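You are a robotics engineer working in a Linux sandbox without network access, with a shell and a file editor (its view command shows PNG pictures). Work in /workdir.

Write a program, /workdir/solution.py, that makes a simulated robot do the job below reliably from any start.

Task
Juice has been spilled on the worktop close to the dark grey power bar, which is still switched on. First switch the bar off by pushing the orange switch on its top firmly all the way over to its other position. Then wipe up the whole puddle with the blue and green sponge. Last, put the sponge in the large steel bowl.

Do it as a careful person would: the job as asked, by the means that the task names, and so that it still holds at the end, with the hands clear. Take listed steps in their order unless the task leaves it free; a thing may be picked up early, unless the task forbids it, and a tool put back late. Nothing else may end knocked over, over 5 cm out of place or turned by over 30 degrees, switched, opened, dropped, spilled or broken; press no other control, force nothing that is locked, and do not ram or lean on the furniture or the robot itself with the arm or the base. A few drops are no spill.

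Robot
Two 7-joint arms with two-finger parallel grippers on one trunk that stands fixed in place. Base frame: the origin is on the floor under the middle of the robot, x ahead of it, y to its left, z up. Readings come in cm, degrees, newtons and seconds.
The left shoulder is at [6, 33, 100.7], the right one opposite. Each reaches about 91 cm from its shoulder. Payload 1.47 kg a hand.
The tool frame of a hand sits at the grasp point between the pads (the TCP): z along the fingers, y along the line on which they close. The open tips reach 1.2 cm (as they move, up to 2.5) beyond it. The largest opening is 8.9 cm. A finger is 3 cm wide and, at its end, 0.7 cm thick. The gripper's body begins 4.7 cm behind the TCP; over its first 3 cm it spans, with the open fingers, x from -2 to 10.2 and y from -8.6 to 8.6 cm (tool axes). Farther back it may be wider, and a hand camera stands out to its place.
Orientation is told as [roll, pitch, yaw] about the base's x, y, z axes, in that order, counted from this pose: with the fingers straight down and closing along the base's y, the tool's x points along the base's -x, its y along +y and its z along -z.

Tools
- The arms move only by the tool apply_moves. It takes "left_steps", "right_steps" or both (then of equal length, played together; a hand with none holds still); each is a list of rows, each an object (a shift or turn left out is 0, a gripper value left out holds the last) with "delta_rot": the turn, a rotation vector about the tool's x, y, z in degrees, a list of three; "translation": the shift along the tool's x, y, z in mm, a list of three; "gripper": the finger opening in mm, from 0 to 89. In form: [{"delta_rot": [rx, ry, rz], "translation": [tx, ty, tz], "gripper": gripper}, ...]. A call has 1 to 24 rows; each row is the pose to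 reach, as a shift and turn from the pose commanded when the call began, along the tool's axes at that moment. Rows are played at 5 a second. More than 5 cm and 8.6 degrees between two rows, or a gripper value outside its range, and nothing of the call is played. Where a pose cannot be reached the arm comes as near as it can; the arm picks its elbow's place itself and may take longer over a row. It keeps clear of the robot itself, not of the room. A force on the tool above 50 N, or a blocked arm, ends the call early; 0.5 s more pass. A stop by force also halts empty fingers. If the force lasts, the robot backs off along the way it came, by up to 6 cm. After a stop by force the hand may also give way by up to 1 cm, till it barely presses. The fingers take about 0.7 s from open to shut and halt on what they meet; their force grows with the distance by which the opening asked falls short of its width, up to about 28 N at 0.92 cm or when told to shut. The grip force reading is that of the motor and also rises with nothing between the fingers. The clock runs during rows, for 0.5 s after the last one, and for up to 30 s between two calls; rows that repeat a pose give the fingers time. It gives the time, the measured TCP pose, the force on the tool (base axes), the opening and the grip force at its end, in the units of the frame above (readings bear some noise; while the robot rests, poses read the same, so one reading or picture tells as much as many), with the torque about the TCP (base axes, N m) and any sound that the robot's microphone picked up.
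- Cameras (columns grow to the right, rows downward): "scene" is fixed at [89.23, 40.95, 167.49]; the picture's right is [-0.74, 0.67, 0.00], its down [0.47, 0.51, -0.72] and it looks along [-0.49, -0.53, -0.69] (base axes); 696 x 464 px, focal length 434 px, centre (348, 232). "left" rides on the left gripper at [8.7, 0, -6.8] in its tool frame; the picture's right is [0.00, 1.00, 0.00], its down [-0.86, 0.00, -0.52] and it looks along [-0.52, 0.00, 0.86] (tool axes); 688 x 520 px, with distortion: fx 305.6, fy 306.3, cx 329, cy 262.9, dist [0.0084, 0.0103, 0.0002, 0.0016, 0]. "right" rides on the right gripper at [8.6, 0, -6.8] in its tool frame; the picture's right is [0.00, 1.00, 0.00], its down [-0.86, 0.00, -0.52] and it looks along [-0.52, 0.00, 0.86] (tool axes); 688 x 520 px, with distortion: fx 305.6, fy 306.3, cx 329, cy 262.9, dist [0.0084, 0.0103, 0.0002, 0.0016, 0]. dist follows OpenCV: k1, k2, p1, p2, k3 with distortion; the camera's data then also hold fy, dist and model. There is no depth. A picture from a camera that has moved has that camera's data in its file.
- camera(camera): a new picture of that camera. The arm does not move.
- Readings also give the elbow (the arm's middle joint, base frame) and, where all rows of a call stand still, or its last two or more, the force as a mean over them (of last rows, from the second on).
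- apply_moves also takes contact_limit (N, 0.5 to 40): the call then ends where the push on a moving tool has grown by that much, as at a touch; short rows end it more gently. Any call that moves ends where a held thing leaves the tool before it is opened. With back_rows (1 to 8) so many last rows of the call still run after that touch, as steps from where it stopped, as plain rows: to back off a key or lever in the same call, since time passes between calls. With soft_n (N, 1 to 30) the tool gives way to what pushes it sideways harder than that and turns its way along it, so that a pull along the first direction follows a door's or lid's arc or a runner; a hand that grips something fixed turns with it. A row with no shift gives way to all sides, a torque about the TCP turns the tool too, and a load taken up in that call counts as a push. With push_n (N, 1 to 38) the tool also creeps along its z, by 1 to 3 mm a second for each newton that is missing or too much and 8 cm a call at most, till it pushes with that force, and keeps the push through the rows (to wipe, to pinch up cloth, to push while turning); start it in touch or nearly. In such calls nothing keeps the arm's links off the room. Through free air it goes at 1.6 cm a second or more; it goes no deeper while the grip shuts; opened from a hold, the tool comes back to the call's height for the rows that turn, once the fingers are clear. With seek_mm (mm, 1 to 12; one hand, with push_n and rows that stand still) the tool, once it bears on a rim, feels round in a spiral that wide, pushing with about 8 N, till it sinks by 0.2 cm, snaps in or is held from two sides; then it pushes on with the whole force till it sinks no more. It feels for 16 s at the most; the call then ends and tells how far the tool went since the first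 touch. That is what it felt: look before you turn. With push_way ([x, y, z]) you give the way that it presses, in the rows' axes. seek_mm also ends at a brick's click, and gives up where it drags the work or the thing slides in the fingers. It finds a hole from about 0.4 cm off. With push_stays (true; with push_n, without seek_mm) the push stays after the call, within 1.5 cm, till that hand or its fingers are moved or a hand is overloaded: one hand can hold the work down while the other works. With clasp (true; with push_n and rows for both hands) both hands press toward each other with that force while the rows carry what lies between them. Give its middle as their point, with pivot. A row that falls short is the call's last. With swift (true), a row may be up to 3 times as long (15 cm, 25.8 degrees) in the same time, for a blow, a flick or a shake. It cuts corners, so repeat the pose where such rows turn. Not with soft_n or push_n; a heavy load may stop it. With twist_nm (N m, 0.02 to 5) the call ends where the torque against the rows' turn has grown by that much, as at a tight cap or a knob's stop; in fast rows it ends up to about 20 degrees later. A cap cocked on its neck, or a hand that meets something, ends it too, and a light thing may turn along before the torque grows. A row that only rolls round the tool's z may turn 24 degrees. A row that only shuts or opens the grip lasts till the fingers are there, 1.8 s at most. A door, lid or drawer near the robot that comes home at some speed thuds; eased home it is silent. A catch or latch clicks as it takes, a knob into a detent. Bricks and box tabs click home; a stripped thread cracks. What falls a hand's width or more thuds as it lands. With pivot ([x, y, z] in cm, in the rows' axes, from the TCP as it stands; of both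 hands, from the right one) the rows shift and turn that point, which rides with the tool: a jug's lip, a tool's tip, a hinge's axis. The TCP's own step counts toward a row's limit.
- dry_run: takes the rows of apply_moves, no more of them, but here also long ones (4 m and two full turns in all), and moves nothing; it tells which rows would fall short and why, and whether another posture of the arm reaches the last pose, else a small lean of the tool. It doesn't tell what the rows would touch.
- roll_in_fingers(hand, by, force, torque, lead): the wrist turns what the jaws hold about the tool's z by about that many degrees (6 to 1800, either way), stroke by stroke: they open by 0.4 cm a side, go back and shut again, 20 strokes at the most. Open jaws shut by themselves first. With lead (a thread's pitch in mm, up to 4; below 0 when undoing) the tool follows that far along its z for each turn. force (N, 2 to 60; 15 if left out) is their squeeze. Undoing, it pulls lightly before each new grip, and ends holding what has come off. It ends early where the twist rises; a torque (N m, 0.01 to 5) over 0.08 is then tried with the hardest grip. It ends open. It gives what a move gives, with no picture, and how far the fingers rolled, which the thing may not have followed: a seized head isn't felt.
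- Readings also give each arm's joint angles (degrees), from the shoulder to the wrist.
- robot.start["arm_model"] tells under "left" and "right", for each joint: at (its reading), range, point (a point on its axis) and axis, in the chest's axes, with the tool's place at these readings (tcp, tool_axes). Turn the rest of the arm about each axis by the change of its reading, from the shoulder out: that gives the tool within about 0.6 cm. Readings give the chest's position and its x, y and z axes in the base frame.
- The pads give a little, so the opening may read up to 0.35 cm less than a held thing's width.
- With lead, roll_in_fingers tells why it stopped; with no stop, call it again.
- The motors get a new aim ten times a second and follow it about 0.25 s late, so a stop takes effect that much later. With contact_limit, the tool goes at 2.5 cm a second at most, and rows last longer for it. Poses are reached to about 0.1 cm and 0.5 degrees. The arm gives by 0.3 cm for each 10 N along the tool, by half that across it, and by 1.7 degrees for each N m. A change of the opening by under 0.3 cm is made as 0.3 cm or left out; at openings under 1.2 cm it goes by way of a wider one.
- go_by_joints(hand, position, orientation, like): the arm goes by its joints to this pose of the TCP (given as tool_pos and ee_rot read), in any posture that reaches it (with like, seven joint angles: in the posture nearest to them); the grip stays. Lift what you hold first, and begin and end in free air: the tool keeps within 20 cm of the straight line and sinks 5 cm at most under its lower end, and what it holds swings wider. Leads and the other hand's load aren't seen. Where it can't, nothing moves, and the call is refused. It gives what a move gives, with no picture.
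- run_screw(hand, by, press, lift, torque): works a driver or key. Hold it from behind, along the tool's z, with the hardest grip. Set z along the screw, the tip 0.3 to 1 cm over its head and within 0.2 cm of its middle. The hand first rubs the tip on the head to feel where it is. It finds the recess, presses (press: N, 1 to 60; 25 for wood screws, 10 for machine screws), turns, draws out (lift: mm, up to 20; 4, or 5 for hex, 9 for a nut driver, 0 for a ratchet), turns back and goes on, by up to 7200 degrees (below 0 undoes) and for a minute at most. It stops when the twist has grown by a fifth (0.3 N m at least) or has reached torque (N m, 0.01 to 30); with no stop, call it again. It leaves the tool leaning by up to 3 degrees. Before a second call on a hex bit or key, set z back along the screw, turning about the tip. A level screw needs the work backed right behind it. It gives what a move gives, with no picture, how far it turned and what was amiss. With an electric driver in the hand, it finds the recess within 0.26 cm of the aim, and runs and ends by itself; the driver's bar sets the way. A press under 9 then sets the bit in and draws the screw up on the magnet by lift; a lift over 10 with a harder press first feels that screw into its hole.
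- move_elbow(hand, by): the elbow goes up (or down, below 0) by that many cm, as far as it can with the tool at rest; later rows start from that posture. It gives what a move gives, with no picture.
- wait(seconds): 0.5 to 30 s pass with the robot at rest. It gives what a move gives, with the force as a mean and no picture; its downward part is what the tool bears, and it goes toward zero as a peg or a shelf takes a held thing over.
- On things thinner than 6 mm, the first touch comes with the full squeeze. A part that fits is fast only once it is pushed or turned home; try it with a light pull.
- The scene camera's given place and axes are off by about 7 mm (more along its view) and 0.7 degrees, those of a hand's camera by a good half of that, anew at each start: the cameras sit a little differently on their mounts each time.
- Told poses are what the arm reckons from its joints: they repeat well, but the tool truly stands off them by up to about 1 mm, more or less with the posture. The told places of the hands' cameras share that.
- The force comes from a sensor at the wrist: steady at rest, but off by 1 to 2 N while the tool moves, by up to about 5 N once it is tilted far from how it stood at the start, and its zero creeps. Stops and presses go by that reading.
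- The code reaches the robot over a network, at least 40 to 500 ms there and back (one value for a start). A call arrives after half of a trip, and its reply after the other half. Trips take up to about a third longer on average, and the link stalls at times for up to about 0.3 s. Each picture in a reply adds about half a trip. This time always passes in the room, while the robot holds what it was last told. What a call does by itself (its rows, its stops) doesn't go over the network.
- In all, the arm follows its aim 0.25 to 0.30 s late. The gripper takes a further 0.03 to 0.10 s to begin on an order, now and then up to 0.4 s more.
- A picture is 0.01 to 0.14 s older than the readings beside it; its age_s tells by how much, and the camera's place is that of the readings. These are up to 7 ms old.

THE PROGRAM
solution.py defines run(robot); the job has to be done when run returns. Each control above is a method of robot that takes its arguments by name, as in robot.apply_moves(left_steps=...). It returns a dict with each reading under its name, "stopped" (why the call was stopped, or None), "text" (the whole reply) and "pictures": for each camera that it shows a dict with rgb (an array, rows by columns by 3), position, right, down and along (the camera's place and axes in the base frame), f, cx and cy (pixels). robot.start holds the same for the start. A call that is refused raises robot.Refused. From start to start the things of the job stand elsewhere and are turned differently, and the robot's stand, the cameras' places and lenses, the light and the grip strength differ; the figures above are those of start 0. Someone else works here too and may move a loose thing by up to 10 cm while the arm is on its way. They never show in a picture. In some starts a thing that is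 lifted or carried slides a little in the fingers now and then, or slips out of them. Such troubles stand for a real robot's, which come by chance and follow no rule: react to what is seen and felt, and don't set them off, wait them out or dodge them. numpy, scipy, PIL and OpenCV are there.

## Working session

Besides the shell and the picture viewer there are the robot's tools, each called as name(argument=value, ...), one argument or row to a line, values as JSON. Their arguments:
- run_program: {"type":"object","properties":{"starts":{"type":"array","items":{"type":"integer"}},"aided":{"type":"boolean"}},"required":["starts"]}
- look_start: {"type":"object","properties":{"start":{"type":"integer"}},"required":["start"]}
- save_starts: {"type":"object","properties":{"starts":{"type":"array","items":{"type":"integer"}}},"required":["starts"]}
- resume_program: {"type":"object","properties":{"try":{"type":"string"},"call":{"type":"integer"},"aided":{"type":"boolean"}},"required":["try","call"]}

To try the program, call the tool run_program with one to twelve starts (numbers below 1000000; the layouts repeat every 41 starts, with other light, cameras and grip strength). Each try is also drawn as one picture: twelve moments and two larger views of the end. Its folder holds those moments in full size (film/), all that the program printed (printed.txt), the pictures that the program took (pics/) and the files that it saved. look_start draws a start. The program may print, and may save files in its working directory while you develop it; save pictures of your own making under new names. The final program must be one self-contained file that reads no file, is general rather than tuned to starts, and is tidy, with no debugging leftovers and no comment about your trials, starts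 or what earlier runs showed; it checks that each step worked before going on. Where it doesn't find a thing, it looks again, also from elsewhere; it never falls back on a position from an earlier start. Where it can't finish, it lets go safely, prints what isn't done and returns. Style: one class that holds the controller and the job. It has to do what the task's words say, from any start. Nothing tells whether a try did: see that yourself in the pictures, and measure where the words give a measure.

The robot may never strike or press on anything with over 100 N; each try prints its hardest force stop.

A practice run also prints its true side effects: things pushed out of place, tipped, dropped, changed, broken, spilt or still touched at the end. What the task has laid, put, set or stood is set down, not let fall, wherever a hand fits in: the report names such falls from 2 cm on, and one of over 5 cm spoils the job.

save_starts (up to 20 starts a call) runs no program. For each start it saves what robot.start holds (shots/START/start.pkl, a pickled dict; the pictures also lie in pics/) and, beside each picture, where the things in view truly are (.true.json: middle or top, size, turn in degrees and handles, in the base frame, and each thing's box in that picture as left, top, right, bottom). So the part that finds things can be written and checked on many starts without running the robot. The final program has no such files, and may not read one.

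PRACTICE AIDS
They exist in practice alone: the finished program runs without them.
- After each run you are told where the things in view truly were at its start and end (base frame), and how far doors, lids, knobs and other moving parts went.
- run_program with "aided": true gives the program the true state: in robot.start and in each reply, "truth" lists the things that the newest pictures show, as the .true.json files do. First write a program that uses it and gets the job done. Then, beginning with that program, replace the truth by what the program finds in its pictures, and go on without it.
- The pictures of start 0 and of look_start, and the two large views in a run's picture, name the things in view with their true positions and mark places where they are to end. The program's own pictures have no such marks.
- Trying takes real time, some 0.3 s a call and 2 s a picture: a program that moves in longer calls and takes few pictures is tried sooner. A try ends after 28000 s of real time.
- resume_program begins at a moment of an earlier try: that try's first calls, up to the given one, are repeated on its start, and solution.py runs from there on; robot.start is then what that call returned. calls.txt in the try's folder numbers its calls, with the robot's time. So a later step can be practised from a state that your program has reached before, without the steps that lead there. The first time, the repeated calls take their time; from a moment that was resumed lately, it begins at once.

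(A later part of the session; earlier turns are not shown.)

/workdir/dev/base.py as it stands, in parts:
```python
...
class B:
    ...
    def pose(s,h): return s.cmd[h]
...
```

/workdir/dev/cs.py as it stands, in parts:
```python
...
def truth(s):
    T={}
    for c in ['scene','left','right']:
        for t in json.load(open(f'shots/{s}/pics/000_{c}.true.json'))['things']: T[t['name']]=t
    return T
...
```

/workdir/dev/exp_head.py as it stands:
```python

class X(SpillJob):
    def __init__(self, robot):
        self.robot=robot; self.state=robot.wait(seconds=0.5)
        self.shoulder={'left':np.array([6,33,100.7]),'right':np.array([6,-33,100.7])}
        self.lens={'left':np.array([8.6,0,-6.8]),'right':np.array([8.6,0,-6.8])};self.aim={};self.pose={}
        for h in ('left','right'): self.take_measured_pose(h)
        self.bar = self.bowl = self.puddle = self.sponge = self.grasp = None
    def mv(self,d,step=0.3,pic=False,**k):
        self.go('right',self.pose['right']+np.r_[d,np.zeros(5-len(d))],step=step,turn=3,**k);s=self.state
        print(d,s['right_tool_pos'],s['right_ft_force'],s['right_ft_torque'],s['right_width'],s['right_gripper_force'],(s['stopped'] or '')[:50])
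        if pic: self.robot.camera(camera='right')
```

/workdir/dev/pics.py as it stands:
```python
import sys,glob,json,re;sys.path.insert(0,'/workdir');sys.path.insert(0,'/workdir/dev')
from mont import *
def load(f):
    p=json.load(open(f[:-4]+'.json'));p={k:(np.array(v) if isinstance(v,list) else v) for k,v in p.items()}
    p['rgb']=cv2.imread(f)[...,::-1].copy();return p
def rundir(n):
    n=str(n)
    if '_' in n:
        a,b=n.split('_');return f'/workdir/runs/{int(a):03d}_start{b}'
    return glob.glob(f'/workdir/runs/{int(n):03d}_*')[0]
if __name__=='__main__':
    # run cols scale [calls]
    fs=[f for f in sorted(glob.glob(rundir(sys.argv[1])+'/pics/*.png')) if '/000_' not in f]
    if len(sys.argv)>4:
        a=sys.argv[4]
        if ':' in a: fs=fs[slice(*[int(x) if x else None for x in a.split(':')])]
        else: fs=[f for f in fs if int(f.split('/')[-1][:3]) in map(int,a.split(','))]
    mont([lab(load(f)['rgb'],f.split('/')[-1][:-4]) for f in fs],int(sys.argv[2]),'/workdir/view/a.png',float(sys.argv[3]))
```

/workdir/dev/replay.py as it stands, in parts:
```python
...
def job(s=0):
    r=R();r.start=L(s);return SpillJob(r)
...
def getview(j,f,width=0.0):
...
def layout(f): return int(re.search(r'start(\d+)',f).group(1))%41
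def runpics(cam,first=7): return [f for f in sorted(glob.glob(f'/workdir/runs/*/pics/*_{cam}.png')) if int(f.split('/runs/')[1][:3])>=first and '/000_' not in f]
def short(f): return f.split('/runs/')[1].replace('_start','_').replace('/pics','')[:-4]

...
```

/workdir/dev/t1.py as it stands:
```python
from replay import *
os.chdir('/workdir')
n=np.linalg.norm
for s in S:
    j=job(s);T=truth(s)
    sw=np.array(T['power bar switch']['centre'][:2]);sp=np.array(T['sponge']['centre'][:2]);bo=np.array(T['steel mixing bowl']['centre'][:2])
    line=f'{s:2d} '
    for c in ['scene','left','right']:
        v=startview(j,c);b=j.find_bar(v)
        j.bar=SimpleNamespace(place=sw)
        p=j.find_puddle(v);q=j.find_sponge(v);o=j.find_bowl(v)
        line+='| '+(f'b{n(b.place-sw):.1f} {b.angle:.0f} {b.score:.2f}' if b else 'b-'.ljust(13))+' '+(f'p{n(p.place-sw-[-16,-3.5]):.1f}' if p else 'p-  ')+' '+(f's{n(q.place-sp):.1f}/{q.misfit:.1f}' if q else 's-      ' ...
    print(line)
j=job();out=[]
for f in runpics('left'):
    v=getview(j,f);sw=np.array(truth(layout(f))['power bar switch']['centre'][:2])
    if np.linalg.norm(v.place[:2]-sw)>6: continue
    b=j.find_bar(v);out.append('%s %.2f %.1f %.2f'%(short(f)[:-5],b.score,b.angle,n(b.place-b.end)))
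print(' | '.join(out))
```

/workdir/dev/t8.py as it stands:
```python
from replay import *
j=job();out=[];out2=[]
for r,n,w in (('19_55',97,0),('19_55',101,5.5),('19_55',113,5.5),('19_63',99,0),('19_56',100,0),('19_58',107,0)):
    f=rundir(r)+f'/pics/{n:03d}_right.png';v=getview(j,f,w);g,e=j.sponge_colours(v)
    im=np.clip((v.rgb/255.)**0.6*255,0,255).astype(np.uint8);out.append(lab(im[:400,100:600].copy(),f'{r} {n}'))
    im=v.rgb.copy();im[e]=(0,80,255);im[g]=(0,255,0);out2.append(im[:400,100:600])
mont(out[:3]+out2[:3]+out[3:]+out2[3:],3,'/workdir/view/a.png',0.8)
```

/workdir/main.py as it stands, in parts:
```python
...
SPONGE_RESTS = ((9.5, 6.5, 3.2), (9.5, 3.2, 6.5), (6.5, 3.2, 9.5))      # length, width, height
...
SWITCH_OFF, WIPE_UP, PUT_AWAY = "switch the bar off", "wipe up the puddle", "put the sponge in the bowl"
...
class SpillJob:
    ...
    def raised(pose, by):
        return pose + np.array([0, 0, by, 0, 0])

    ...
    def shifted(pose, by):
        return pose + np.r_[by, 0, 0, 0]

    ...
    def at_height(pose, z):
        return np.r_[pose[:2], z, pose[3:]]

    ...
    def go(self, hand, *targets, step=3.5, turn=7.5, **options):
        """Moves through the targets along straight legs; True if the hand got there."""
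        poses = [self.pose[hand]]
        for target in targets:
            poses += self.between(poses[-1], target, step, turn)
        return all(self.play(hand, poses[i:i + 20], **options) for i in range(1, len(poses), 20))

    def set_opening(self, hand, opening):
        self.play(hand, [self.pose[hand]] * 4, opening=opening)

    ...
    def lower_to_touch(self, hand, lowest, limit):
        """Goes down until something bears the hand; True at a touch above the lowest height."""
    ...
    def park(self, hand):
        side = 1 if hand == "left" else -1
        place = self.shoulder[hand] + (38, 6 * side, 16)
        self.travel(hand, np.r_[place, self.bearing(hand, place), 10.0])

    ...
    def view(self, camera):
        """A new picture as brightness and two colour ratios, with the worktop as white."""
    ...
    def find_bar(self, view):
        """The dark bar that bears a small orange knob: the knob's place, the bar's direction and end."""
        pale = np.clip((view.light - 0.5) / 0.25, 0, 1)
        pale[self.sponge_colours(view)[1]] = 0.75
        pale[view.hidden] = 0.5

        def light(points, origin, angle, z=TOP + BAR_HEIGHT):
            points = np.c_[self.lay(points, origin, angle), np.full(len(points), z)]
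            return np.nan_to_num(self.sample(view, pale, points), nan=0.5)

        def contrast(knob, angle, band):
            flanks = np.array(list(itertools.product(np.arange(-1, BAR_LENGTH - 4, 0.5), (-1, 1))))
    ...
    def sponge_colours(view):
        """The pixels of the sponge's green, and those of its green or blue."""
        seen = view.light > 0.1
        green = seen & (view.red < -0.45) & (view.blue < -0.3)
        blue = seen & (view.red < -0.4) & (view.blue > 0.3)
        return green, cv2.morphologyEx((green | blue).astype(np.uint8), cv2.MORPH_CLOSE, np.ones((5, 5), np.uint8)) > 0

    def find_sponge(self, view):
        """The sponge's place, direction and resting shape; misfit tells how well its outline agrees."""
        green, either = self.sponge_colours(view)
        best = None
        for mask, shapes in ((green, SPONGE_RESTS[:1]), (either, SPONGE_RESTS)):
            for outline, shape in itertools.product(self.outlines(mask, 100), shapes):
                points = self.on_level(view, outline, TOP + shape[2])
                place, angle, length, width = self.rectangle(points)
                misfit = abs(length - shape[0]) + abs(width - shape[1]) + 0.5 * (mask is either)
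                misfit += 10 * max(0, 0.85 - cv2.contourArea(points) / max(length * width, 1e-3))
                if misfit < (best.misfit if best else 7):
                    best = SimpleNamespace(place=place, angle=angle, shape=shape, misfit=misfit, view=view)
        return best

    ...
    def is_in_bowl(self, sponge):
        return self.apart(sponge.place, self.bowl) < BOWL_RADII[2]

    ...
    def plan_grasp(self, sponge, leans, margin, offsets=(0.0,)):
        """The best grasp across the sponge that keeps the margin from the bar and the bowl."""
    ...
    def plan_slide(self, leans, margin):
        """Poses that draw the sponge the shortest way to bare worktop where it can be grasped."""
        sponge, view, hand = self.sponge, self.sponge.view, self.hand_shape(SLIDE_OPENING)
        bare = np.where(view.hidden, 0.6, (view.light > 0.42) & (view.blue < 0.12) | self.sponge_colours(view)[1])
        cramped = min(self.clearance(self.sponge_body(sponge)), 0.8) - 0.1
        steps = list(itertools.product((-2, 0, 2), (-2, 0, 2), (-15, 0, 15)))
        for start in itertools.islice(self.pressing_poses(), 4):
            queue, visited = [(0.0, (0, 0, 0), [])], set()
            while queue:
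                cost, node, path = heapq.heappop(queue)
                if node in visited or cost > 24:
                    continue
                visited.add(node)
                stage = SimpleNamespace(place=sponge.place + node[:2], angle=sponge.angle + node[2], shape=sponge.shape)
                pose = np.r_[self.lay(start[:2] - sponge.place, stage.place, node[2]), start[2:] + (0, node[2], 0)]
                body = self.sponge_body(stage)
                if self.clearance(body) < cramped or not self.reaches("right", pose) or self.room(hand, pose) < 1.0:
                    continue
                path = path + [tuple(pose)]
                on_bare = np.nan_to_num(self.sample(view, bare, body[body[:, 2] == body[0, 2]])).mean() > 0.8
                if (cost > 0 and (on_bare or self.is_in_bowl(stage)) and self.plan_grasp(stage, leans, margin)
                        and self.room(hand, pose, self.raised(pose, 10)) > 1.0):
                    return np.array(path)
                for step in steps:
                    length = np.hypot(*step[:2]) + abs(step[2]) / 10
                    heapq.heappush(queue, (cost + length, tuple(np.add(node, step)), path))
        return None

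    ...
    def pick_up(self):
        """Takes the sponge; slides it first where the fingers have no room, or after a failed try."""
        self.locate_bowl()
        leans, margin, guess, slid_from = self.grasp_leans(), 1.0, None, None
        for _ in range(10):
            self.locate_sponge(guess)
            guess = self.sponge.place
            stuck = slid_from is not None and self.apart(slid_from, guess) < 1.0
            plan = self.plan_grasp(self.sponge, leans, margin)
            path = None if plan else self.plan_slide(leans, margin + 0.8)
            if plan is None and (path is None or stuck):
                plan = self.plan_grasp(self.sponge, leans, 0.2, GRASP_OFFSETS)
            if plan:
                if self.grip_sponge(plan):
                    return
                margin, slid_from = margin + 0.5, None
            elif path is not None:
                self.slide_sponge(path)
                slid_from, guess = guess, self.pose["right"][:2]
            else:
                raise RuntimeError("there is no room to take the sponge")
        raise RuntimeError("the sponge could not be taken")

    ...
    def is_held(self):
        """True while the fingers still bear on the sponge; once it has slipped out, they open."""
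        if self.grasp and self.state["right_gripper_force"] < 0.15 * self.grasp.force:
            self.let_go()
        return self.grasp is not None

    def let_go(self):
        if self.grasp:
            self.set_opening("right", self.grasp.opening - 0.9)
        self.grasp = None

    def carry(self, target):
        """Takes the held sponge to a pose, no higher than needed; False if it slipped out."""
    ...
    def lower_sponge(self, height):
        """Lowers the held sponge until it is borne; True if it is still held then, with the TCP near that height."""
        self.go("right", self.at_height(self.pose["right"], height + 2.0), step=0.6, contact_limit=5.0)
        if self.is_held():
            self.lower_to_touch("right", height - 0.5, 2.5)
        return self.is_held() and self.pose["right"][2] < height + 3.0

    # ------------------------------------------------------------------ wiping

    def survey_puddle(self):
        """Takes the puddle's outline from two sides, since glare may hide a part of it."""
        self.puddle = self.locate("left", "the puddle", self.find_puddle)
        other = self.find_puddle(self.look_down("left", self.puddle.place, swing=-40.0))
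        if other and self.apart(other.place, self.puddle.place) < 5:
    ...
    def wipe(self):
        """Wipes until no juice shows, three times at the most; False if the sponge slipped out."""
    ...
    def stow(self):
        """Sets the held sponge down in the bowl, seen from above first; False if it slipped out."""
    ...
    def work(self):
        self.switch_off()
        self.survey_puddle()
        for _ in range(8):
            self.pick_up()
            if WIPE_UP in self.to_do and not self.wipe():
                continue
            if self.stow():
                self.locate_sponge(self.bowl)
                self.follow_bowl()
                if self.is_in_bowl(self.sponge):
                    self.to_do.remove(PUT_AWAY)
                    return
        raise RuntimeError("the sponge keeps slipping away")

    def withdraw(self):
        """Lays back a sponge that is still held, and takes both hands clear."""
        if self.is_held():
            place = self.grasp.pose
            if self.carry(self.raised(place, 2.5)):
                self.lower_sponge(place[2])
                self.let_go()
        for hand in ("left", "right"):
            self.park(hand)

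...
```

View /workdir/view/a.png

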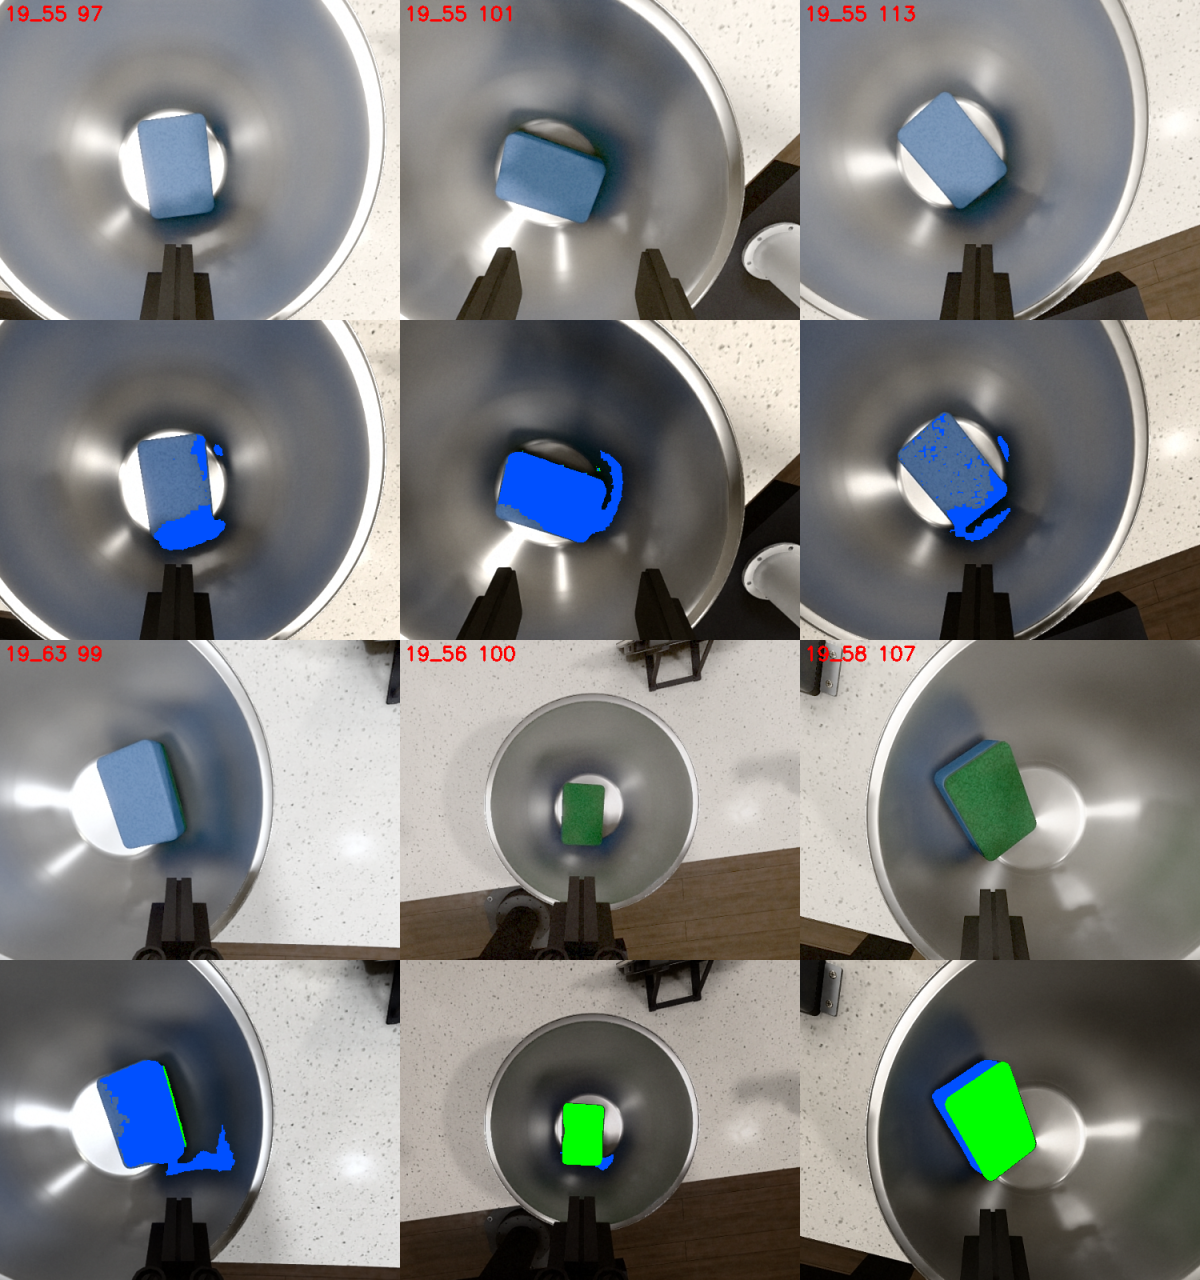

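```bash
cd /workdir && cat > dev/t9.py <<'EOF'
from replay import *
j=job()
def st(v,x,y,r=6): return '(%.2f %.2f L%.2f)'%tuple(np.median(a[y-r:y+r,x-r:x+r]) for a in (v.red,v.blue,v.light))
def P(px,py,col,row): return int((px-400*col)/0.8+100),int((py-320*row)/0.8)
for r,n,w,col,row,pts in (('19_55',97,0,0,0,[(160,135),(175,165),(190,205),(190,228),(110,80),(330,130)]),('19_55',101,5.5,1,0,[(520,175),(560,180),(618,180),(600,140)]),('19_55',113,5.5,2,0,[(925,135),(970,180),(985,215),(1003,135)]),('19_63',99,0,0,2,[(115,790),(150,800),(170,790),(200,845),(215,790)])):
    v=getview(j,rundir(r)+f'/pics/{n:03d}_right.png',w)
    print(r,n,*[st(v,*P(*p,col,row),3) for p in pts])
# blue sides in ordinary pictures
for f in runpics('left',16)[4::5]:
    v=getview(j,f);g,e=j.sponge_colours(v);m=e&~g;m[:,:480]=0
    c=(v.red<-0.1)&(v.blue>0.1);c[:,250:]=0
    if m.sum()>200: print(short(f),'side',np.round(np.percentile(v.red[m],[10,50,90]),2),np.round(np.percentile(v.blue[m],[10,50,90]),2),np.round(np.percentile(v.light[m],[10,50,90]),2),'chest',np.round([np.median(a[c]) for a in (v.red,v.blue,v.light)],2))
EOF
python dev/t9.py
```

```text
19_55 97 (-0.35 0.37 L0.73) (-0.34 0.37 L0.75) (-0.53 0.45 L0.52) (-0.35 0.33 L0.17) (-0.00 0.01 L0.40) (-0.04 0.09 L0.51)
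19_55 101 (-0.60 0.46 L0.64) (-0.60 0.45 L0.64) (-0.58 0.36 L0.21) (-0.86 0.19 L0.15)
19_55 113 (-0.38 0.39 L0.75) (-0.38 0.40 L0.74) (-0.55 0.39 L0.19) (-0.21 0.22 L0.18)
19_63 99 (-0.37 0.39 L0.72) (-0.43 0.41 L0.71) (-0.84 0.52 L0.42) (-0.53 0.42 L0.20) (-0.31 0.31 L0.27)
016_51/084_left side [-0.84 -0.55 -0.42] [0.27 0.42 0.49] [0.3  0.46 0.56] chest [-0.21  0.21  0.65]
016_52/079_left side [-1.07 -0.67 -0.51] [0.26 0.45 0.53] [0.24 0.39 0.48] chest [-0.25  0.23  0.64]
016_53/079_left side [-0.91 -0.56 -0.44] [0.22 0.42 0.49] [0.27 0.42 0.52] chest [-0.22  0.21  0.65]
016_54/093_left side [-0.99 -0.66 -0.5 ] [0.34 0.45 0.51] [0.26 0.43 0.53] chest [-0.24  0.22  0.64]
016_55/080_left side [-1.   -0.68 -0.48] [0.32 0.46 0.52] [0.27 0.43 0.55] chest [-0.24  0.23  0.61]
016_56/085_left side [-1.02 -0.64 -0.49] [0.32 0.48 0.55] [0.26 0.41 0.5 ] chest [-0.24  0.24  0.63]
016_57/085_left side [-1.04 -0.73 -0.56] [0.44 0.51 0.58] [0.23 0.37 0.48] chest [-0.23  0.23  0.64]
016_58/084_left side [-1.08 -0.72 -0.52] [0.37 0.47 0.55] [0.24 0.38 0.5 ] chest [-0.23  0.23  0.66]
016_59/081_left side [-1.07 -0.72 -0.52] [0.35 0.48 0.55] [0.25 0.39 0.54] chest [-0.25  0.23  0.66]
016_60/083_left side [-0.87 -0.55 -0.44] [0.23 0.44 0.51] [0.28 0.42 0.55] chest [-0.22  0.22  0.64]
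016_62/083_left side [-1.05 -0.67 -0.5 ] [0.32 0.47 0.54] [0.26 0.41 0.55] chest [-0.25  0.24  0.61]
016_63/083_left side [-1.02 -0.67 -0.45] [0.27 0.46 0.53] [0.29 0.44 0.52] chest [-0.24  0.23  0.64]
019_24/151_left side [-1.04 -0.66 -0.48] [0.32 0.48 0.54] [0.24 0.39 0.51] chest [-0.24  0.23  0.64]
019_51/113_left side [-0.87 -0.57 -0.42] [0.26 0.42 0.5 ] [0.28 0.42 0.55] chest [-0.21  0.21  0.65]
019_52/123_left side [-1.03 -0.68 -0.51] [0.28 0.46 0.53] [0.27 0.44 0.48] chest [-0.25  0.23  0.64]
019_53/084_left side [-0.86 -0.54 -0.43] [0.21 0.41 0.48] [0.29 0.44 0.52] chest [-0.22  0.21  0.65]
019_55/082_left side [-1.   -0.66 -0.48] [0.32 0.46 0.52] [0.27 0.44 0.55] chest [-0.24  0.23  0.61]
019_56/085_left side [-1.03 -0.65 -0.49] [0.31 0.49 0.56] [0.26 0.41 0.5 ] chest [-0.24  0.24  0.63]
019_59/033_left side [-0.75 -0.67 -0.43] [-0.12  0.45  0.5 ] [0.27 0.39 0.43] chest [-0.27  0.24  0.46]
```

```bash
cd /workdir && sed -n '/# DROP/,$p' runs/019_start56/trace.txt | cut -c1-170 | head -60; sed -n 88,104p runs/019_start56/calls.txt
```

```text
# DROP
  t125.5 r n4 o8.90 to[54.8,-38.1,108.8,-5.4,12.0] at[54.9,-38.2,108.8] F[-0.3,-0.4,0.1] w8.88/0.2 E130 heard: thud
  t127.5 r n4 o4.42 to[54.8,-38.1,108.8,-5.4,12.0] at[54.9,-38.2,108.8] F[-0.3,-0.5,0.0] w4.44/0.1 E130
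  t129.1 r n4 o7.95 to[54.9,-38.2,108.8,-5.2,11.8] at[54.9,-38.2,108.8] F[-0.2,-0.5,0.0] w7.92/0.1 E130
  = stow False
# pick_up
  pic scene  = find_bowl {place=[56.2,-40.5] score=0.72}
  t131.2 r n5 o0 to[50.5,-39.6,122.6,-8.5,20.0] at[50.5,-39.5,122.6] F[0.3,0.2,-0.4] w0.0/23.0 E130
  pic right  = find_bowl {place=[54.5,-40.5] score=0.53}
  pic scene  = find_sponge None
  pic left  = find_sponge None
  pic right  = find_sponge {place=[54.3,-39.9] angle=170.17 shape=(9.50,6.50,3.20) misfit=0.23}
  t134.6 r n5 o0 to[48.6,-39.0,108.6,-8.2,20.0] at[48.6,-39.0,108.6] F[0.6,-0.8,0.1] w0.0/22.7 E129
  pic right  = find_sponge {place=[54.3,-39.9] angle=169.57 shape=(9.50,6.50,3.20) misfit=0.14}
  = plan_grasp None
  = plan_slide None
  = plan_grasp {pose=[54.1,-39.9,93.7,-10.4,8.0] opening=8.85 squeeze=4.42 ahead=0.18 offset=0.00 room=0.91 merit=0.76}
# grip_sponge {pose=[54.1,-39.9,93.7,-10.4,8.0] opening=8.85 squeeze=4.42 ahead=0.18 offset=0.00 room=0.91 merit=0.76}
  t139.9 r n2 o8.85 to[54.1,-39.9,108.5,-10.4,8.0] at[54.2,-39.8,108.6] F[-0.1,-0.5,0.4] w8.83/0.0 E130
  pic scene  = find_bowl {place=[56.2,-40.5] score=0.73}
  pic right  = find_sponge {place=[54.1,-39.9] angle=169.52 shape=(9.50,6.50,3.20) misfit=0.23}
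  t143.2 r n8  to[54.1,-39.9,98.2,-10.4,8.0] at[54.2,-39.9,98.2] F[0.0,-0.4,-0.1] w8.83/0.1 E130
  pic right  = find_sponge {place=[53.9,-39.8] angle=169.24 shape=(9.50,6.50,3.20) misfit=0.57}
  t146.3 r n10 c5.00 to[53.7,-39.8,93.7,-10.4,8.0] at[53.8,-39.7,93.7] F[0.4,-0.4,0.0] w8.83/0.0 E130
  pic right  = find_sponge {place=[54.0,-39.8] angle=169.64 shape=(9.50,6.50,3.20) misfit=0.36}
  t148.7 r n4 o4.42 to[53.7,-39.8,93.7,-10.4,8.0] at[53.9,-39.8,93.8] F[-0.2,-0.6,2.6] w4.56/7.7 E130
# lift_out
  t150.5 r n5 c15.00 to[53.7,-39.8,96.2,-10.4,8.0] at[53.8,-39.8,96.2] F[-0.1,-0.2,-0.4] w4.56/6.9 E130
  = lift_out True
  = grip_sponge True
# stow
  pic scene  = find_bowl {place=[56.2,-40.2] score=0.75}
  t153.9 r n11  to[54.8,-40.8,108.7,-38.8,8.0] at[54.9,-40.7,108.7] F[0.3,-0.3,-0.3] w4.56/6.3 E130
  pic right  = find_bowl {place=[54.0,-40.5] score=0.50}
  t155.8 r n3  to[54.3,-40.8,107.7,-38.9,8.0] at[54.4,-40.7,107.7] F[0.3,-0.5,-0.5] w4.56/6.5 E130
# lower_sponge 93.71
  t161.3 r n20 c5.00 to[54.3,-40.8,95.7,-38.9,8.0] at[54.4,-40.7,95.8] F[-0.2,-0.4,-0.1] w4.56/6.8 E130
  = force [0.1,-0.5,-0.2]
  t165.0 r n9 c2.50 to[54.3,-40.8,93.2,-38.9,8.0] at[54.5,-40.7,94.1] F[0.0,0.0,0.7] w4.56/7.3 E130 stopped in row 8 (right hand): TOUCH
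  = force [0.0,-0.2,0.8]
  = lower_sponge True
  t167.9 r n4 o7.95 to[54.5,-40.7,94.1,-38.8,8.2] at[54.4,-40.7,94.0] F[0.1,-0.4,-0.2] w7.97/0.0 E130
  = stow True
  t169.3 r n3  to[54.5,-40.7,97.6,-38.8,8.2] at[54.4,-40.7,97.5] F[-0.1,-0.3,-0.2] w7.97/0.0 E130
  t171.1 r n5  to[54.5,-40.7,108.5,-38.8,8.2] at[54.3,-40.7,108.4] F[0.3,-0.1,-0.4] w7.97/0.0 E130
  t172.9 r n5 o0 to[48.3,-39.5,108.6,-8.9,20.0] at[48.2,-39.6,108.5] F[0.4,-0.4,-0.2] w0.0/22.3 E129
  pic right  = find_sponge {place=[54.9,-40.7] angle=140.34 shape=(9.50,6.50,3.20) misfit=0.25}
  pic scene  = find_bowl {place=[56.2,-40.5] score=0.73}
# withdraw
  t175.0 l n1  to[44.0,39.0,116.7,9.0,10.0] at[43.9,39.0,116.6] F[0.3,0.2,0.1] w0.0/22.5 E129
  t176.4 r n3  to[44.0,-39.0,116.7,-9.0,10.0] at[43.9,-39.0,116.6] F[0.1,-0.5,-0.3] w0.0/23.0 E130
88 140.6 s camera
89 143.2 s apply_moves
90 143.4 s camera
91 146.3 s apply_moves
92 146.6 s camera
93 148.7 s apply_moves
94 150.5 s apply_moves
95 150.8 s camera
96 153.9 s apply_moves
97 154.2 s camera
98 155.8 s apply_moves
99 161.3 s apply_moves
100 162.6 s wait
101 165.0 s apply_moves
102 166.3 s wait
103 167.9 s apply_moves
104 169.3 s apply_moves
```

```bash
cd /workdir && cat main.py dev/exp_head.py > solution.py; cat >> solution.py <<'EOF'

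def run(robot):
    j=X(robot);p=j.pose['right'].copy();print(p)
    out=np.r_[50,-12,p[2:4]+(0,50),p[4]]
    j.go('right',out,j.at_height(out,96.5),step=2.5)
    robot.camera(camera='right')
    j.go('right',out,p,j.at_height(p,96),step=2.5)
    j.lower_to_touch('right',93.2,2.5);print(j.pose['right'])
    j.set_opening('right',7.95);j.park('right')
EOF
```

```text
(no output)
```

resume_program(
  try="019_start56",
  call=96,
)

```text
start 56: the program ran to its end; ended at 178 s after 12 calls; force stops 0; side effects: sponge was dropped, not set down; sponge was let fall 14 cm into its place; picture: runs/020_start56/film.png
truly, at the start (base frame, cm): power bar switch middle [70.3, 15.3, 93.9], slid to 1.0 (shut 0.0, open 1.0); sponge middle [47.0, -8.4, 91.6]; steel mixing bowl middle [54.8, -41.2, 96.2], turned 170.0 degrees
truly, at the end (base frame, cm): power bar switch middle [70.3, 14.3, 93.9], slid to -0.0 (shut 0.0, open 1.0); sponge middle [55.2, -40.7, 92.0]; steel mixing bowl middle [54.8, -41.2, 96.2], turned 170.0 degrees; cards drawer middle [58.5, 32.7, 97.5], slid to 0.0 (shut 0.0, open 10.0); parts chest middle [58.0, 41.0, 95.6], turned 90.0 degrees; memory card middle [61.7, 34.3, 96.1], turned 89.0 degrees; memory card middle [61.7, 31.1, 96.1], turned 85.0 degrees; headers drawer middle [58.5, 32.7, 92.0], slid to 0.0 (shut 0.0, open 10.0); pin header middle [60.3, 30.3, 90.8], turned 87.0 degrees; system master stick middle [67.6, 23.7, 90.4], turned 102.0 degrees; small monitor middle [75.7, -56.6, 95.0], turned 93.0 degrees; monitor stand middle [75.1, -57.3, 93.4], turned 93.0 degrees
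truly, parts that move: power bar switch slides from 0 (shut) to 10 (open) mm: 10 at the start, -0 to 10 on the way, -0 at the end; cards drawer slides from 0 (shut) to 100 (open) mm: 0 at the start, 0 to 0 on the way, 0 at the end; headers drawer slides from 0 (shut) to 100 (open) mm: 0 at the start, 0 to 0 on the way, 0 at the end
[ 54.9  -40.66 108.71 -38.8    8.1 ]
[ 54.89 -40.73  94.05 -38.7    8.2 ]
```

```bash
cd /workdir && sed -n '/# lift_out/,$p' runs/019_start60/trace.txt | grep -o 'w[0-9.]*/[0-9.]*' | tr '\n' ' '; echo; for d in runs/01[56]_*; do python - $d <<'EOF'
import re,sys
t=open(sys.argv[1]+'/trace.txt').read();t=t[t.rindex(' o4.42'):]
f=[float(b) for a,b in re.findall(r' r .* w([0-9.]+)/([0-9.]+)','x r '+t) if 4.2<float(a)<5]
print(sys.argv[1][5:],f[0],'min %.2f'%(min(f)/f[0]),end=' | ')
EOF
done; echo; sed -n '/# grip_sponge/,/# rub/p' runs/019_start24/trace.txt | cut -c1-150 | head -42
```

```text
w4.47/2.9 w4.47/3.0 w4.53/4.8 w4.55/5.1 w4.53/4.3 w4.55/5.3 w4.53/4.8 w4.55/5.0 w4.55/4.9 w4.55/5.0 w4.55/4.8 w4.47/3.5 w4.47/3.7 w0.0/22.9 w0.0/22.3 w4.47/3.5 w4.47/3.2 w4.47/3.3 w4.53/3.8 w7.92/0.1 w7.92/0.1 w7.92/0.0 w0.0/23.0 w0.0/22.6 w0.0/22.8 
015_start24 8.0 min 0.82 | 015_start42 7.5 min 0.76 | 015_start43 7.5 min 0.76 | 015_start45 7.6 min 0.78 | 015_start46 7.3 min 0.81 | 015_start47 7.2 min 0.74 | 015_start48 7.5 min 0.79 | 015_start49 6.8 min 0.63 | 016_start51 7.2 min 0.67 | 016_start52 7.7 min 0.77 | 016_start53 7.0 min 0.79 | 016_start54 7.4 min 0.78 | 016_start55 7.2 min 0.83 | 016_start56 7.7 min 0.77 | 016_start57 8.2 min 0.77 | 016_start58 7.9 min 0.73 | 016_start59 7.6 min 0.76 | 016_start60 7.3 min 0.79 | 016_start62 7.9 min 0.80 | 016_start63 7.2 min 0.81 | 
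# grip_sponge {pose=[59.8,2.2,93.3,7.0,12.0] opening=8.85 squeeze=4.42 ahead=3.77 offset=3.50 room=5.00 merit=-0.37}
  t56.5 r n4 o8.85 to[59.8,2.2,108.5,7.0,12.0] at[59.8,2.2,108.5] F[0.1,0.0,-0.2] w8.88/0.0 E125
  pic scene  = find_bowl {place=[58.5,-31.0] score=0.58}
  pic right  = find_sponge {place=[63.6,2.7] angle=7.05 shape=(9.50,6.50,3.20) misfit=0.15}
  t59.3 r n8  to[59.8,2.2,97.8,7.0,12.0] at[59.7,2.2,97.8] F[0.3,0.0,0.1] w8.88/0.1 E125
  pic right  = find_sponge {place=[63.5,2.6] angle=7.11 shape=(9.50,6.50,3.20) misfit=0.27}
  t62.3 r n10 c5.00 to[59.7,2.2,93.3,7.0,12.0] at[59.8,2.1,93.2] F[0.2,-0.1,-0.1] w8.88/0.0 E124
  pic right  = find_sponge {place=[63.4,2.6] angle=7.37 shape=(9.50,6.50,3.20) misfit=0.31}
  t64.4 r n4 o4.42 to[59.7,2.2,93.3,7.0,12.0] at[59.7,2.2,93.5] F[-1.4,-0.9,2.5] w4.52/5.5 E124
# lift_out
# pull_free [-1.0,0.0]
  t65.3 r n1  to[59.7,2.2,93.3,7.0,12.0] at[59.7,2.2,93.5] F[-1.4,-1.0,2.6] w4.52/5.5 E124
  t67.5 r n4 o1.99 to[59.7,2.2,93.3,7.0,12.0] at[59.7,2.2,93.7] F[-2.8,-1.3,5.0] w2.32/15.6 E124
  = force [-2.8,-1.4,5.1]
  t70.3 r n5  to[58.2,2.2,93.3,7.0,12.0] at[58.6,2.1,93.7] F[5.8,0.5,2.8] w2.32/15.4 E125
  = force [5.7,0.5,2.8]
  t73.1 r n5  to[56.7,2.2,93.3,7.0,12.0] at[57.5,1.9,93.7] F[12.6,1.0,1.8] w2.32/14.7 E126
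  = force [12.6,0.9,1.9]
  t76.0 r n5  to[55.2,2.2,93.3,7.0,12.0] at[56.2,1.8,93.8] F[17.7,1.3,1.5] w2.24/13.7 E126
  = force [0.3,0.0,0.0]
  t77.6 r n1  to[55.2,2.2,93.3,7.0,12.0] at[55.2,2.1,93.3] F[0.2,0.2,-0.1] w1.92/0.1 E126 stopped in row 1 (right hand): the held thing left the tool
  = lift_out False
  t79.7 r n4 o8.85 to[55.2,2.1,93.3,7.0,11.7] at[55.2,2.2,93.3] F[0.2,0.1,-0.1] w8.8/0.0 E126
  = grip_sponge False
  t81.0 r n3  to[55.2,2.1,96.8,7.0,11.7] at[55.3,2.1,96.9] F[0.2,0.2,-0.2] w8.8/0.0 E127
  t82.9 r n5  to[55.2,2.1,108.5,7.0,11.7] at[55.2,2.1,108.5] F[0.1,0.2,-0.1] w8.8/0.1 E127
  t84.4 r n4 o0 to[58.6,-0.4,108.6,31.8,20.0] at[58.6,-0.4,108.6] F[0.3,0.2,0.0] w0.0/22.6 E128
  pic right  = find_sponge {place=[63.3,2.9] angle=4.37 shape=(9.50,6.50,3.20) misfit=0.06}
  = plan_grasp {pose=[63.1,2.9,93.3,4.4,12.0] opening=8.85 squeeze=4.42 ahead=0.27 offset=0.00 room=3.17 merit=2.07}
# grip_sponge {pose=[63.1,2.9,93.3,4.4,12.0] opening=8.85 squeeze=4.42 ahead=0.27 offset=0.00 room=3.17 merit=2.07}
  t86.5 r n4 o8.85 to[62.2,2.3,108.5,4.4,12.0] at[62.2,2.3,108.5] F[0.3,0.1,-0.1] w8.8/0.0 E122
  pic scene  = find_bowl {place=[58.5,-30.8] score=0.66}
  pic right  = find_sponge {place=[63.4,2.9] angle=4.35 shape=(9.50,6.50,3.20) misfit=0.16}
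  t89.3 r n8  to[63.1,2.9,97.8,4.4,12.0] at[63.1,2.9,97.8] F[0.2,0.1,-0.1] w8.8/0.0 E122
  pic right  = find_sponge {place=[63.2,2.9] angle=4.31 shape=(9.50,6.50,3.20) misfit=0.09}
  t92.4 r n10 c5.00 to[62.9,2.8,93.3,4.4,12.0] at[62.9,2.9,93.2] F[0.1,0.3,0.1] w8.8/0.0 E122
  pic right  = find_sponge {place=[63.1,2.9] angle=3.89 shape=(9.50,6.50,3.20) misfit=0.21}
  t95.1 r n4 o4.42 to[62.9,2.8,93.3,4.4,12.0] at[63.0,2.9,93.6] F[-1.2,-0.5,3.0] w4.6/8.3 E122
# lift_out
  t96.7 r n7 c6.00 to[60.4,2.8,93.7,4.4,12.0] at[62.4,2.7,93.7] F[2.9,0.7,0.9] w4.56/7.4 E123 stopped in row 5 (right hand): TOUCH
# pull_free [-1.0,0.0]
  t97.8 r n2  to[62.9,2.8,93.3,4.4,12.0] at[62.8,2.9,93.6] F[-1.4,-1.2,3.7] w4.6/7.8 E122
```

```bash
cd /workdir && python - <<'EOF'
s=open('main.py').read()
def rep(a,b,n=1):
    global s
    assert s.count(a)==n,(s.count(a),a)
    s=s.replace(a,b)
rep('''        """The pixels of the sponge's green, and those of its green or blue."""
        seen = view.light > 0.1
        green = seen & (view.red < -0.45) & (view.blue < -0.3)
        blue = seen & (view.red < -0.4) & (view.blue > 0.3)
        return green, cv2.morphologyEx((green | blue).astype(np.uint8), cv2.MORPH_CLOSE, np.ones((5, 5), np.uint8)) > 0
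''','''        """The pixels of the sponge's green, of its blue where that is well lit, and of either colour."""
        green = (view.red < -0.45) & (view.blue < -0.3) & (view.light > 0.1)
        blue = (view.blue - view.red > 0.62) & (view.blue > 0.28) & (view.light > 0.1)
        either = cv2.morphologyEx((green | blue).astype(np.uint8), cv2.MORPH_CLOSE, np.ones((5, 5), np.uint8)) > 0
        return green, blue & (view.light > 0.4), either
''')
rep('self.sponge_colours(view)[1]','self.sponge_colours(view)[-1]',3)
rep('''        green, either = self.sponge_colours(view)
        best = None
        for mask, shapes in ((green, SPONGE_RESTS[:1]), (either, SPONGE_RESTS)):
''','''        green, blue, either = self.sponge_colours(view)
        best = None
        for mask, shapes in ((green, SPONGE_RESTS[:1]), (blue, SPONGE_RESTS[:1]), (either, SPONGE_RESTS)):
''')
rep('''        """Poses that draw the sponge the shortest way to bare worktop where it can be grasped."""
''','''        """Poses that draw the sponge the shortest way to bare worktop where it can be grasped.

        In the bowl, they draw it to the middle.
        """
''')
rep('''            queue, visited = [(0.0, (0, 0, 0), [])], set()
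''','''            if self.is_in_bowl(sponge):
                return np.array([start, self.shifted(start, self.bowl - sponge.place)])
            queue, visited = [(0.0, (0, 0, 0), [])], set()
''')
rep('''                if (cost > 0 and (on_bare or self.is_in_bowl(stage)) and self.plan_grasp(stage, leans, margin)
''','''                if (cost > 0 and on_bare and self.plan_grasp(stage, leans, margin)
''')
rep('''            plan = self.plan_grasp(self.sponge, leans, margin)
            path = None if plan''','''            plan = self.plan_grasp(self.sponge, leans, 0.4 if self.is_in_bowl(self.sponge) else margin)
            path = None if plan''')
rep('''            if WIPE_UP in self.to_do and not self.wipe():
                continue
            if self.stow():
''','''            if WIPE_UP in self.to_do and not self.wipe():
                continue
            if self.state["right_gripper_force"] < 0.5 * self.grasp.force:      # it has slid in the fingers
                self.lay_back()
            elif self.stow():
''')
rep('''        """Lays back a sponge that is still held, and takes both hands clear."""
        if self.is_held():
            place = self.grasp.pose
            if self.carry(self.raised(place, 2.5)):
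                self.lower_sponge(place[2])
                self.let_go()
        for hand in ("left", "right"):
''','''        """Takes both hands clear, empty."""
        self.lay_back()
        for hand in ("left", "right"):
''')
rep('''        return self.is_held() and self.pose["right"][2] < height + 3.0
''','''        return self.is_held() and self.pose["right"][2] < height + 3.0

    def lay_back(self):
        """Sets a sponge that is still held down where it was taken from."""
        if self.is_held() and self.carry(self.raised(self.grasp.pose, 2.5)):
            self.lower_sponge(self.grasp.pose[2])
            self.let_go()
''')
open('main.py','w').write(s)
EOF
sed -i 's/g,e=j.sponge_colours(v)/g,e,_=j.sponge_colours(v)/' dev/t8.py
cat > dev/t10.py <<'EOF'
from replay import *
j=job()
for r,n,w in (('19_55',97,0),('19_55',101,5.5),('19_55',103,0),('19_55',105,0),('19_55',109,5.5),('19_55',113,5.5),('19_55',119,0),('19_55',123,2),('19_63',99,0),('19_63',102,0),('19_56',100,0),('19_58',107,0)):
    v=getview(j,rundir(r)+f'/pics/{n:03d}_right.png',w);q=j.find_sponge(v)
    print(r,n,q and (np.round(q.place,1),round(q.angle%180),q.shape,round(q.misfit,1)))
# false sightings: any picture where the result is far from every true place
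import collections
bad=[]
for cam in ('left','scene','right'):
  for f in runpics(cam,15):
    if layout(f) not in S or int(f.split('/runs/')[1][:3])>16 or int(f.split('/')[-1][:3])>44: continue
    v=getview(j,f);q=j.find_sponge(v);c=np.array(truth(layout(f))['sponge']['centre'][:2])
    if q and np.linalg.norm(q.place-c)>4: bad.append((short(f),np.round(q.place-c,0).tolist(),q.shape[2],round(q.misfit,1)))
print(bad)
EOF
python dev/t10.py; python dev/t1.py | cut -c1-170 | head -31
```

```text
19_55 97 (array([ 51.2, -25.2]), 16, (9.5, 6.5, 3.2), 0.2)
19_55 101 (array([ 51.5, -25.3]), 16, (9.5, 6.5, 3.2), 0.6)
19_55 103 (array([ 51.3, -25.1]), 16, (9.5, 6.5, 3.2), 0.4)
19_55 105 (array([ 51.4, -25.2]), 16, (9.5, 6.5, 3.2), 0.4)
19_55 109 (array([ 51.1, -25.2]), 15, (9.5, 6.5, 3.2), 0.4)
19_55 113 (array([ 51.4, -25.1]), 16, (9.5, 6.5, 3.2), 0.3)
19_55 119 (array([ 51.3, -25.1]), 16, (9.5, 6.5, 3.2), 0.4)
19_55 123 (array([ 51.2, -25.2]), 15, (9.5, 6.5, 3.2), 0.4)
19_63 99 (array([ 61.3, -27.5]), 18, (9.5, 6.5, 3.2), 0.7)
19_63 102 (array([ 61.5, -27.5]), 17, (9.5, 6.5, 3.2), 0.5)
19_56 100 (array([ 54.3, -39.9]), 170, (9.5, 6.5, 3.2), 0.2)
19_58 107 (array([ 57.3, -20.2]), 45, (9.5, 6.5, 3.2), 1.0)
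[('015_42/034_left', [-13.0, 39.0], 3.2, 5.0), ('015_45/032_left', [-1.0, 4.0], 9.5, 2.8), ('015_46/028_left', [-4.0, 4.0], 6.5, 4.7), ('015_46/030_left', [-3.0, 7.0], 9.5, 2.5), ('015_49/033_left', [-1.0, 5.0], 9.5, 3.3), ('016_54/031_left', [-3.0, 5.0], 9.5, 2.9), ('016_55/033_left', [-3.0, 6.0], 9.5, 3.9), ('016_56/034_left', [0.0, 6.0], 6.5, 4.6), ('016_62/033_left', [-14.0, 34.0], 9.5, 6.1), ('016_63/033_left', [-2.0, 5.0], 9.5, 3.3)]
 0 | b1.1 270 0.82 p1.4 s1.5/0.3 o2.1/0.61| b0.5 271 0.90 p0.1 s0.5/2.2 o-       | b-            p0.4 s0.8/0.5 o0.8/0.61
 1 | b1.8 271 0.73 p2.4 s1.7/0.3 o1.9/0.64| b0.8 270 0.80 p0.4 s-       o-       | b1.0 270 0.47 p1.2 s0.4/0.5 o0.6/0.63
 2 | b1.4 271 0.77 p1.1 s1.2/0.7 o1.8/0.62| b0.1 271 0.91 p0.4 s0.3/0.5 o-       | b0.7 270 0.56 p0.1 s0.8/0.4 o0.9/0.51
 3 | b2.0 276 0.77 p2.4 s1.5/0.2 o1.0/0.58| b0.5 270 0.80 p0.4 s0.5/0.5 o9.3/0.43| b-            p0.8 s0.1/1.0 o0.6/0.65
 4 | b1.1 271 0.75 p1.4 s0.8/0.4 o1.0/0.67| b0.3 271 0.91 p0.5 s0.2/0.3 o-       | b-            p0.7 s1.3/0.7 o0.7/0.66
 5 | b1.4 274 0.82 p1.3 s1.5/0.7 o2.2/0.62| b0.3 272 0.89 p0.6 s0.5/0.1 o-       | b-            p1.5 s0.9/0.7 o0.6/0.72
 6 | b1.1 272 0.86 p1.6 s1.7/0.9 o2.3/0.64| b0.2 269 0.91 p0.7 s0.5/0.8 o-       | b-            p0.4 s0.2/1.1 o1.0/0.72
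 7 | b0.8 270 0.77 p0.9 s0.8/0.7 o1.3/0.59| b1.0 270 0.89 p0.6 s1.0/0.5 o-       | b0.6 271 0.65 p1.1 s0.2/0.2 o0.4/0.59
 8 | b0.5 272 0.84 p0.6 s0.5/0.5 o0.5/0.60| b1.4 270 0.93 p0.7 s1.1/1.1 o-       | b-            p0.4 s0.8/0.5 o0.6/0.61
 9 | b0.6 271 0.80 p0.8 s0.5/0.3 o0.4/0.63| b0.4 270 0.91 p0.5 s0.1/1.0 o0.2/0.57| b-            p0.7 s0.6/0.3 o0.8/0.59
10 | b0.6 271 0.79 p0.3 s0.6/0.3 o1.2/0.61| b0.4 270 0.89 p0.6 s0.2/0.3 o-       | b-            p0.8 s0.5/0.9 o0.3/0.62
11 | b0.9 271 0.74 p1.2 s0.7/0.1 o0.9/0.71| b0.5 272 0.83 p0.2 s0.5/0.3 o0.5/0.43| b-            p1.1 s0.5/0.3 o0.3/0.65
12 | b0.9 271 0.84 p1.4 s0.7/0.6 o0.6/0.64| b0.2 270 0.91 p0.3 s0.1/0.7 o-       | b1.4 272 0.55 p0.8 s1.2/0.9 o1.1/0.64
13 | b0.4 269 0.73 p1.0 s0.6/0.2 o1.2/0.68| b0.3 271 0.78 p0.6 s0.4/0.4 o-       | b0.4 272 0.65 p0.6 s0.3/0.7 o0.5/0.66
14 | b-            p0.9 s0.7/0.6 o0.3/0.61| b1.0 270 0.86 p0.7 s1.1/0.4 o-       | b0.4 272 0.78 p0.6 s0.1/0.2 o0.5/0.63
15 | b-            p1.2 s1.0/0.4 o0.6/0.63| b0.6 270 0.92 p0.3 s0.6/0.3 o-       | b-            p0.6 s0.1/0.6 o0.2/0.64
16 | b0.2 272 0.90 p0.0 s0.4/0.4 o0.4/0.61| b0.5 271 0.91 p0.1 s0.5/0.5 o0.4/0.51| b-            p0.8 s0.9/0.1 o0.3/0.62
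17 | b2.6 270 0.83 p2.9 s2.8/0.6 o2.8/0.61| b1.0 142 0.54 p3.7 s-       o-       | b0.6 272 0.65 p1.0 s0.2/0.2 o0.2/0.61
18 | b1.3 272 0.85 p1.0 s1.7/0.1 o1.3/0.68| b0.3 271 0.77 p0.7 s0.6/0.4 o-       | b-            p0.9 s0.4/0.6 o0.8/0.67
19 | b0.6 272 0.78 p0.7 s0.8/0.3 o1.1/0.62| b0.5 270 0.92 p0.2 s0.2/0.6 o-       | b0.8 272 0.49 p0.4 s0.5/0.5 o0.5/0.66
21 | b-            p0.2 s0.2/0.9 o0.2/0.66| b0.3 270 0.84 p0.4 s8.4/5.5 o-       | b-            p0.7 s0.5/1.1 o0.1/0.60
22 | b1.1 270 0.79 p1.5 s1.4/0.5 o1.4/0.63| b0.4 271 0.88 p0.2 s0.5/0.5 o-       | b-            p0.5 s0.8/0.8 o1.3/0.58
23 | b0.6 271 0.89 p1.0 s0.6/1.1 o1.1/0.68| b0.7 270 0.84 p0.3 s3.9/2.7 o-       | b-            p1.1 s0.4/0.5 o0.7/0.55
24 | b1.2 272 0.75 p1.1 s1.1/0.6 o1.5/0.55| b0.6 270 0.78 p0.7 s1.1/0.6 o-       | b-            p0.3 s0.3/0.4 o0.4/0.52
25 | b1.5 270 0.79 p1.9 s1.2/0.5 o1.4/0.69| b0.5 270 0.90 p0.7 s0.3/0.5 o1.0/0.43| b-            p0.1 s0.4/0.9 o0.4/0.56
26 | b-            p1.1 s0.8/0.6 o0.8/0.58| b0.2 270 0.89 p0.5 s0.4/0.8 o-       | b-            p0.5 s0.6/0.8 o0.4/0.65
27 | b0.7 272 0.84 p0.7 s1.0/0.4 o1.0/0.57| b0.6 272 0.83 p0.4 s0.4/0.7 o0.8/0.45| b0.6 274 0.89 p0.7 s0.2/1.0 o0.3/0.63
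28 | b0.9 270 0.87 p0.1 s0.8/0.7 o1.1/0.69| b0.5 270 0.88 p0.5 s0.2/0.3 o-       | b-            p0.5 s0.2/0.8 o0.5/0.69
29 | b2.3 272 0.83 p2.0 s2.4/0.4 o1.7/0.72| b1.0 270 0.82 p0.5 s0.5/0.2 o-       | b-            p1.0 s0.3/0.7 o0.6/0.70
30 | b2.1 271 0.71 p2.6 s2.2/0.4 o2.1/0.66| b0.6 271 0.91 p0.3 s0.5/0.4 o-       | b-            p0.9 s1.0/0.6 o0.1/0.51
007_0/004 0.83 271.5 2.15 | 007_0/011 0.84 271.5 2.30 | 007_0/018 0.84 272.0 2.35 | 007_0/025 0.84 272.0 2.25 | 008_0/004 0.82 271.5 2.15 | 008_0/021 0.88 271.5 3.35 | 00
```

```bash
cd /workdir && python - <<'EOF'
s=open('main.py').read()
def rep(a,b,n=1):
    global s
    assert s.count(a)==n,(s.count(a),a)
    s=s.replace(a,b)
rep('''        blue = (view.blue - view.red > 0.62) & (view.blue > 0.28) & (view.light > 0.1)
        either = cv2.morphologyEx((green | blue).astype(np.uint8), cv2.MORPH_CLOSE, np.ones((5, 5), np.uint8)) > 0
        return green, blue & (view.light > 0.4), either
''','''        blue = (view.blue - view.red > 0.63) & (view.blue > 0.28) & (view.light > 0.4)
        shaded_blue = (view.red < -0.4) & (view.blue > 0.3) & (view.light > 0.1)
        either = (green | blue | shaded_blue).astype(np.uint8)
        return green, blue, cv2.morphologyEx(either, cv2.MORPH_CLOSE, np.ones((5, 5), np.uint8)) > 0
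''')
open('main.py','w').write(s)
EOF
python dev/t10.py
```

```text
19_55 97 (array([ 51.2, -25.2]), 16, (9.5, 6.5, 3.2), 0.2)
19_55 101 (array([ 51.5, -25.3]), 16, (9.5, 6.5, 3.2), 0.6)
19_55 103 (array([ 51.3, -25.1]), 16, (9.5, 6.5, 3.2), 0.4)
19_55 105 (array([ 51.4, -25.2]), 16, (9.5, 6.5, 3.2), 0.3)
19_55 109 (array([ 51.1, -25.2]), 15, (9.5, 6.5, 3.2), 0.4)
19_55 113 (array([ 51.4, -25.1]), 16, (9.5, 6.5, 3.2), 0.3)
19_55 119 (array([ 51.3, -25.1]), 16, (9.5, 6.5, 3.2), 0.4)
19_55 123 (array([ 51.2, -25.2]), 15, (9.5, 6.5, 3.2), 0.4)
19_63 99 (array([ 61.3, -27.5]), 17, (9.5, 6.5, 3.2), 0.7)
19_63 102 (array([ 61.5, -27.5]), 18, (9.5, 6.5, 3.2), 0.5)
19_56 100 (array([ 54.3, -39.9]), 170, (9.5, 6.5, 3.2), 0.2)
19_58 107 (array([ 57.3, -20.2]), 45, (9.5, 6.5, 3.2), 1.0)
[('015_42/034_left', [-14.0, 32.0], 9.5, 7.0), ('015_45/032_left', [-1.0, 4.0], 9.5, 2.8), ('015_46/028_left', [0.0, 36.0], 3.2, 4.4), ('015_46/030_left', [-3.0, 7.0], 9.5, 2.5), ('015_49/033_left', [-1.0, 5.0], 9.5, 3.3), ('016_54/031_left', [-3.0, 5.0], 9.5, 2.9), ('016_55/033_left', [-3.0, 6.0], 9.5, 3.9), ('016_56/034_left', [0.0, 6.0], 6.5, 4.6), ('016_63/033_left', [-2.0, 5.0], 9.5, 3.3)]
```

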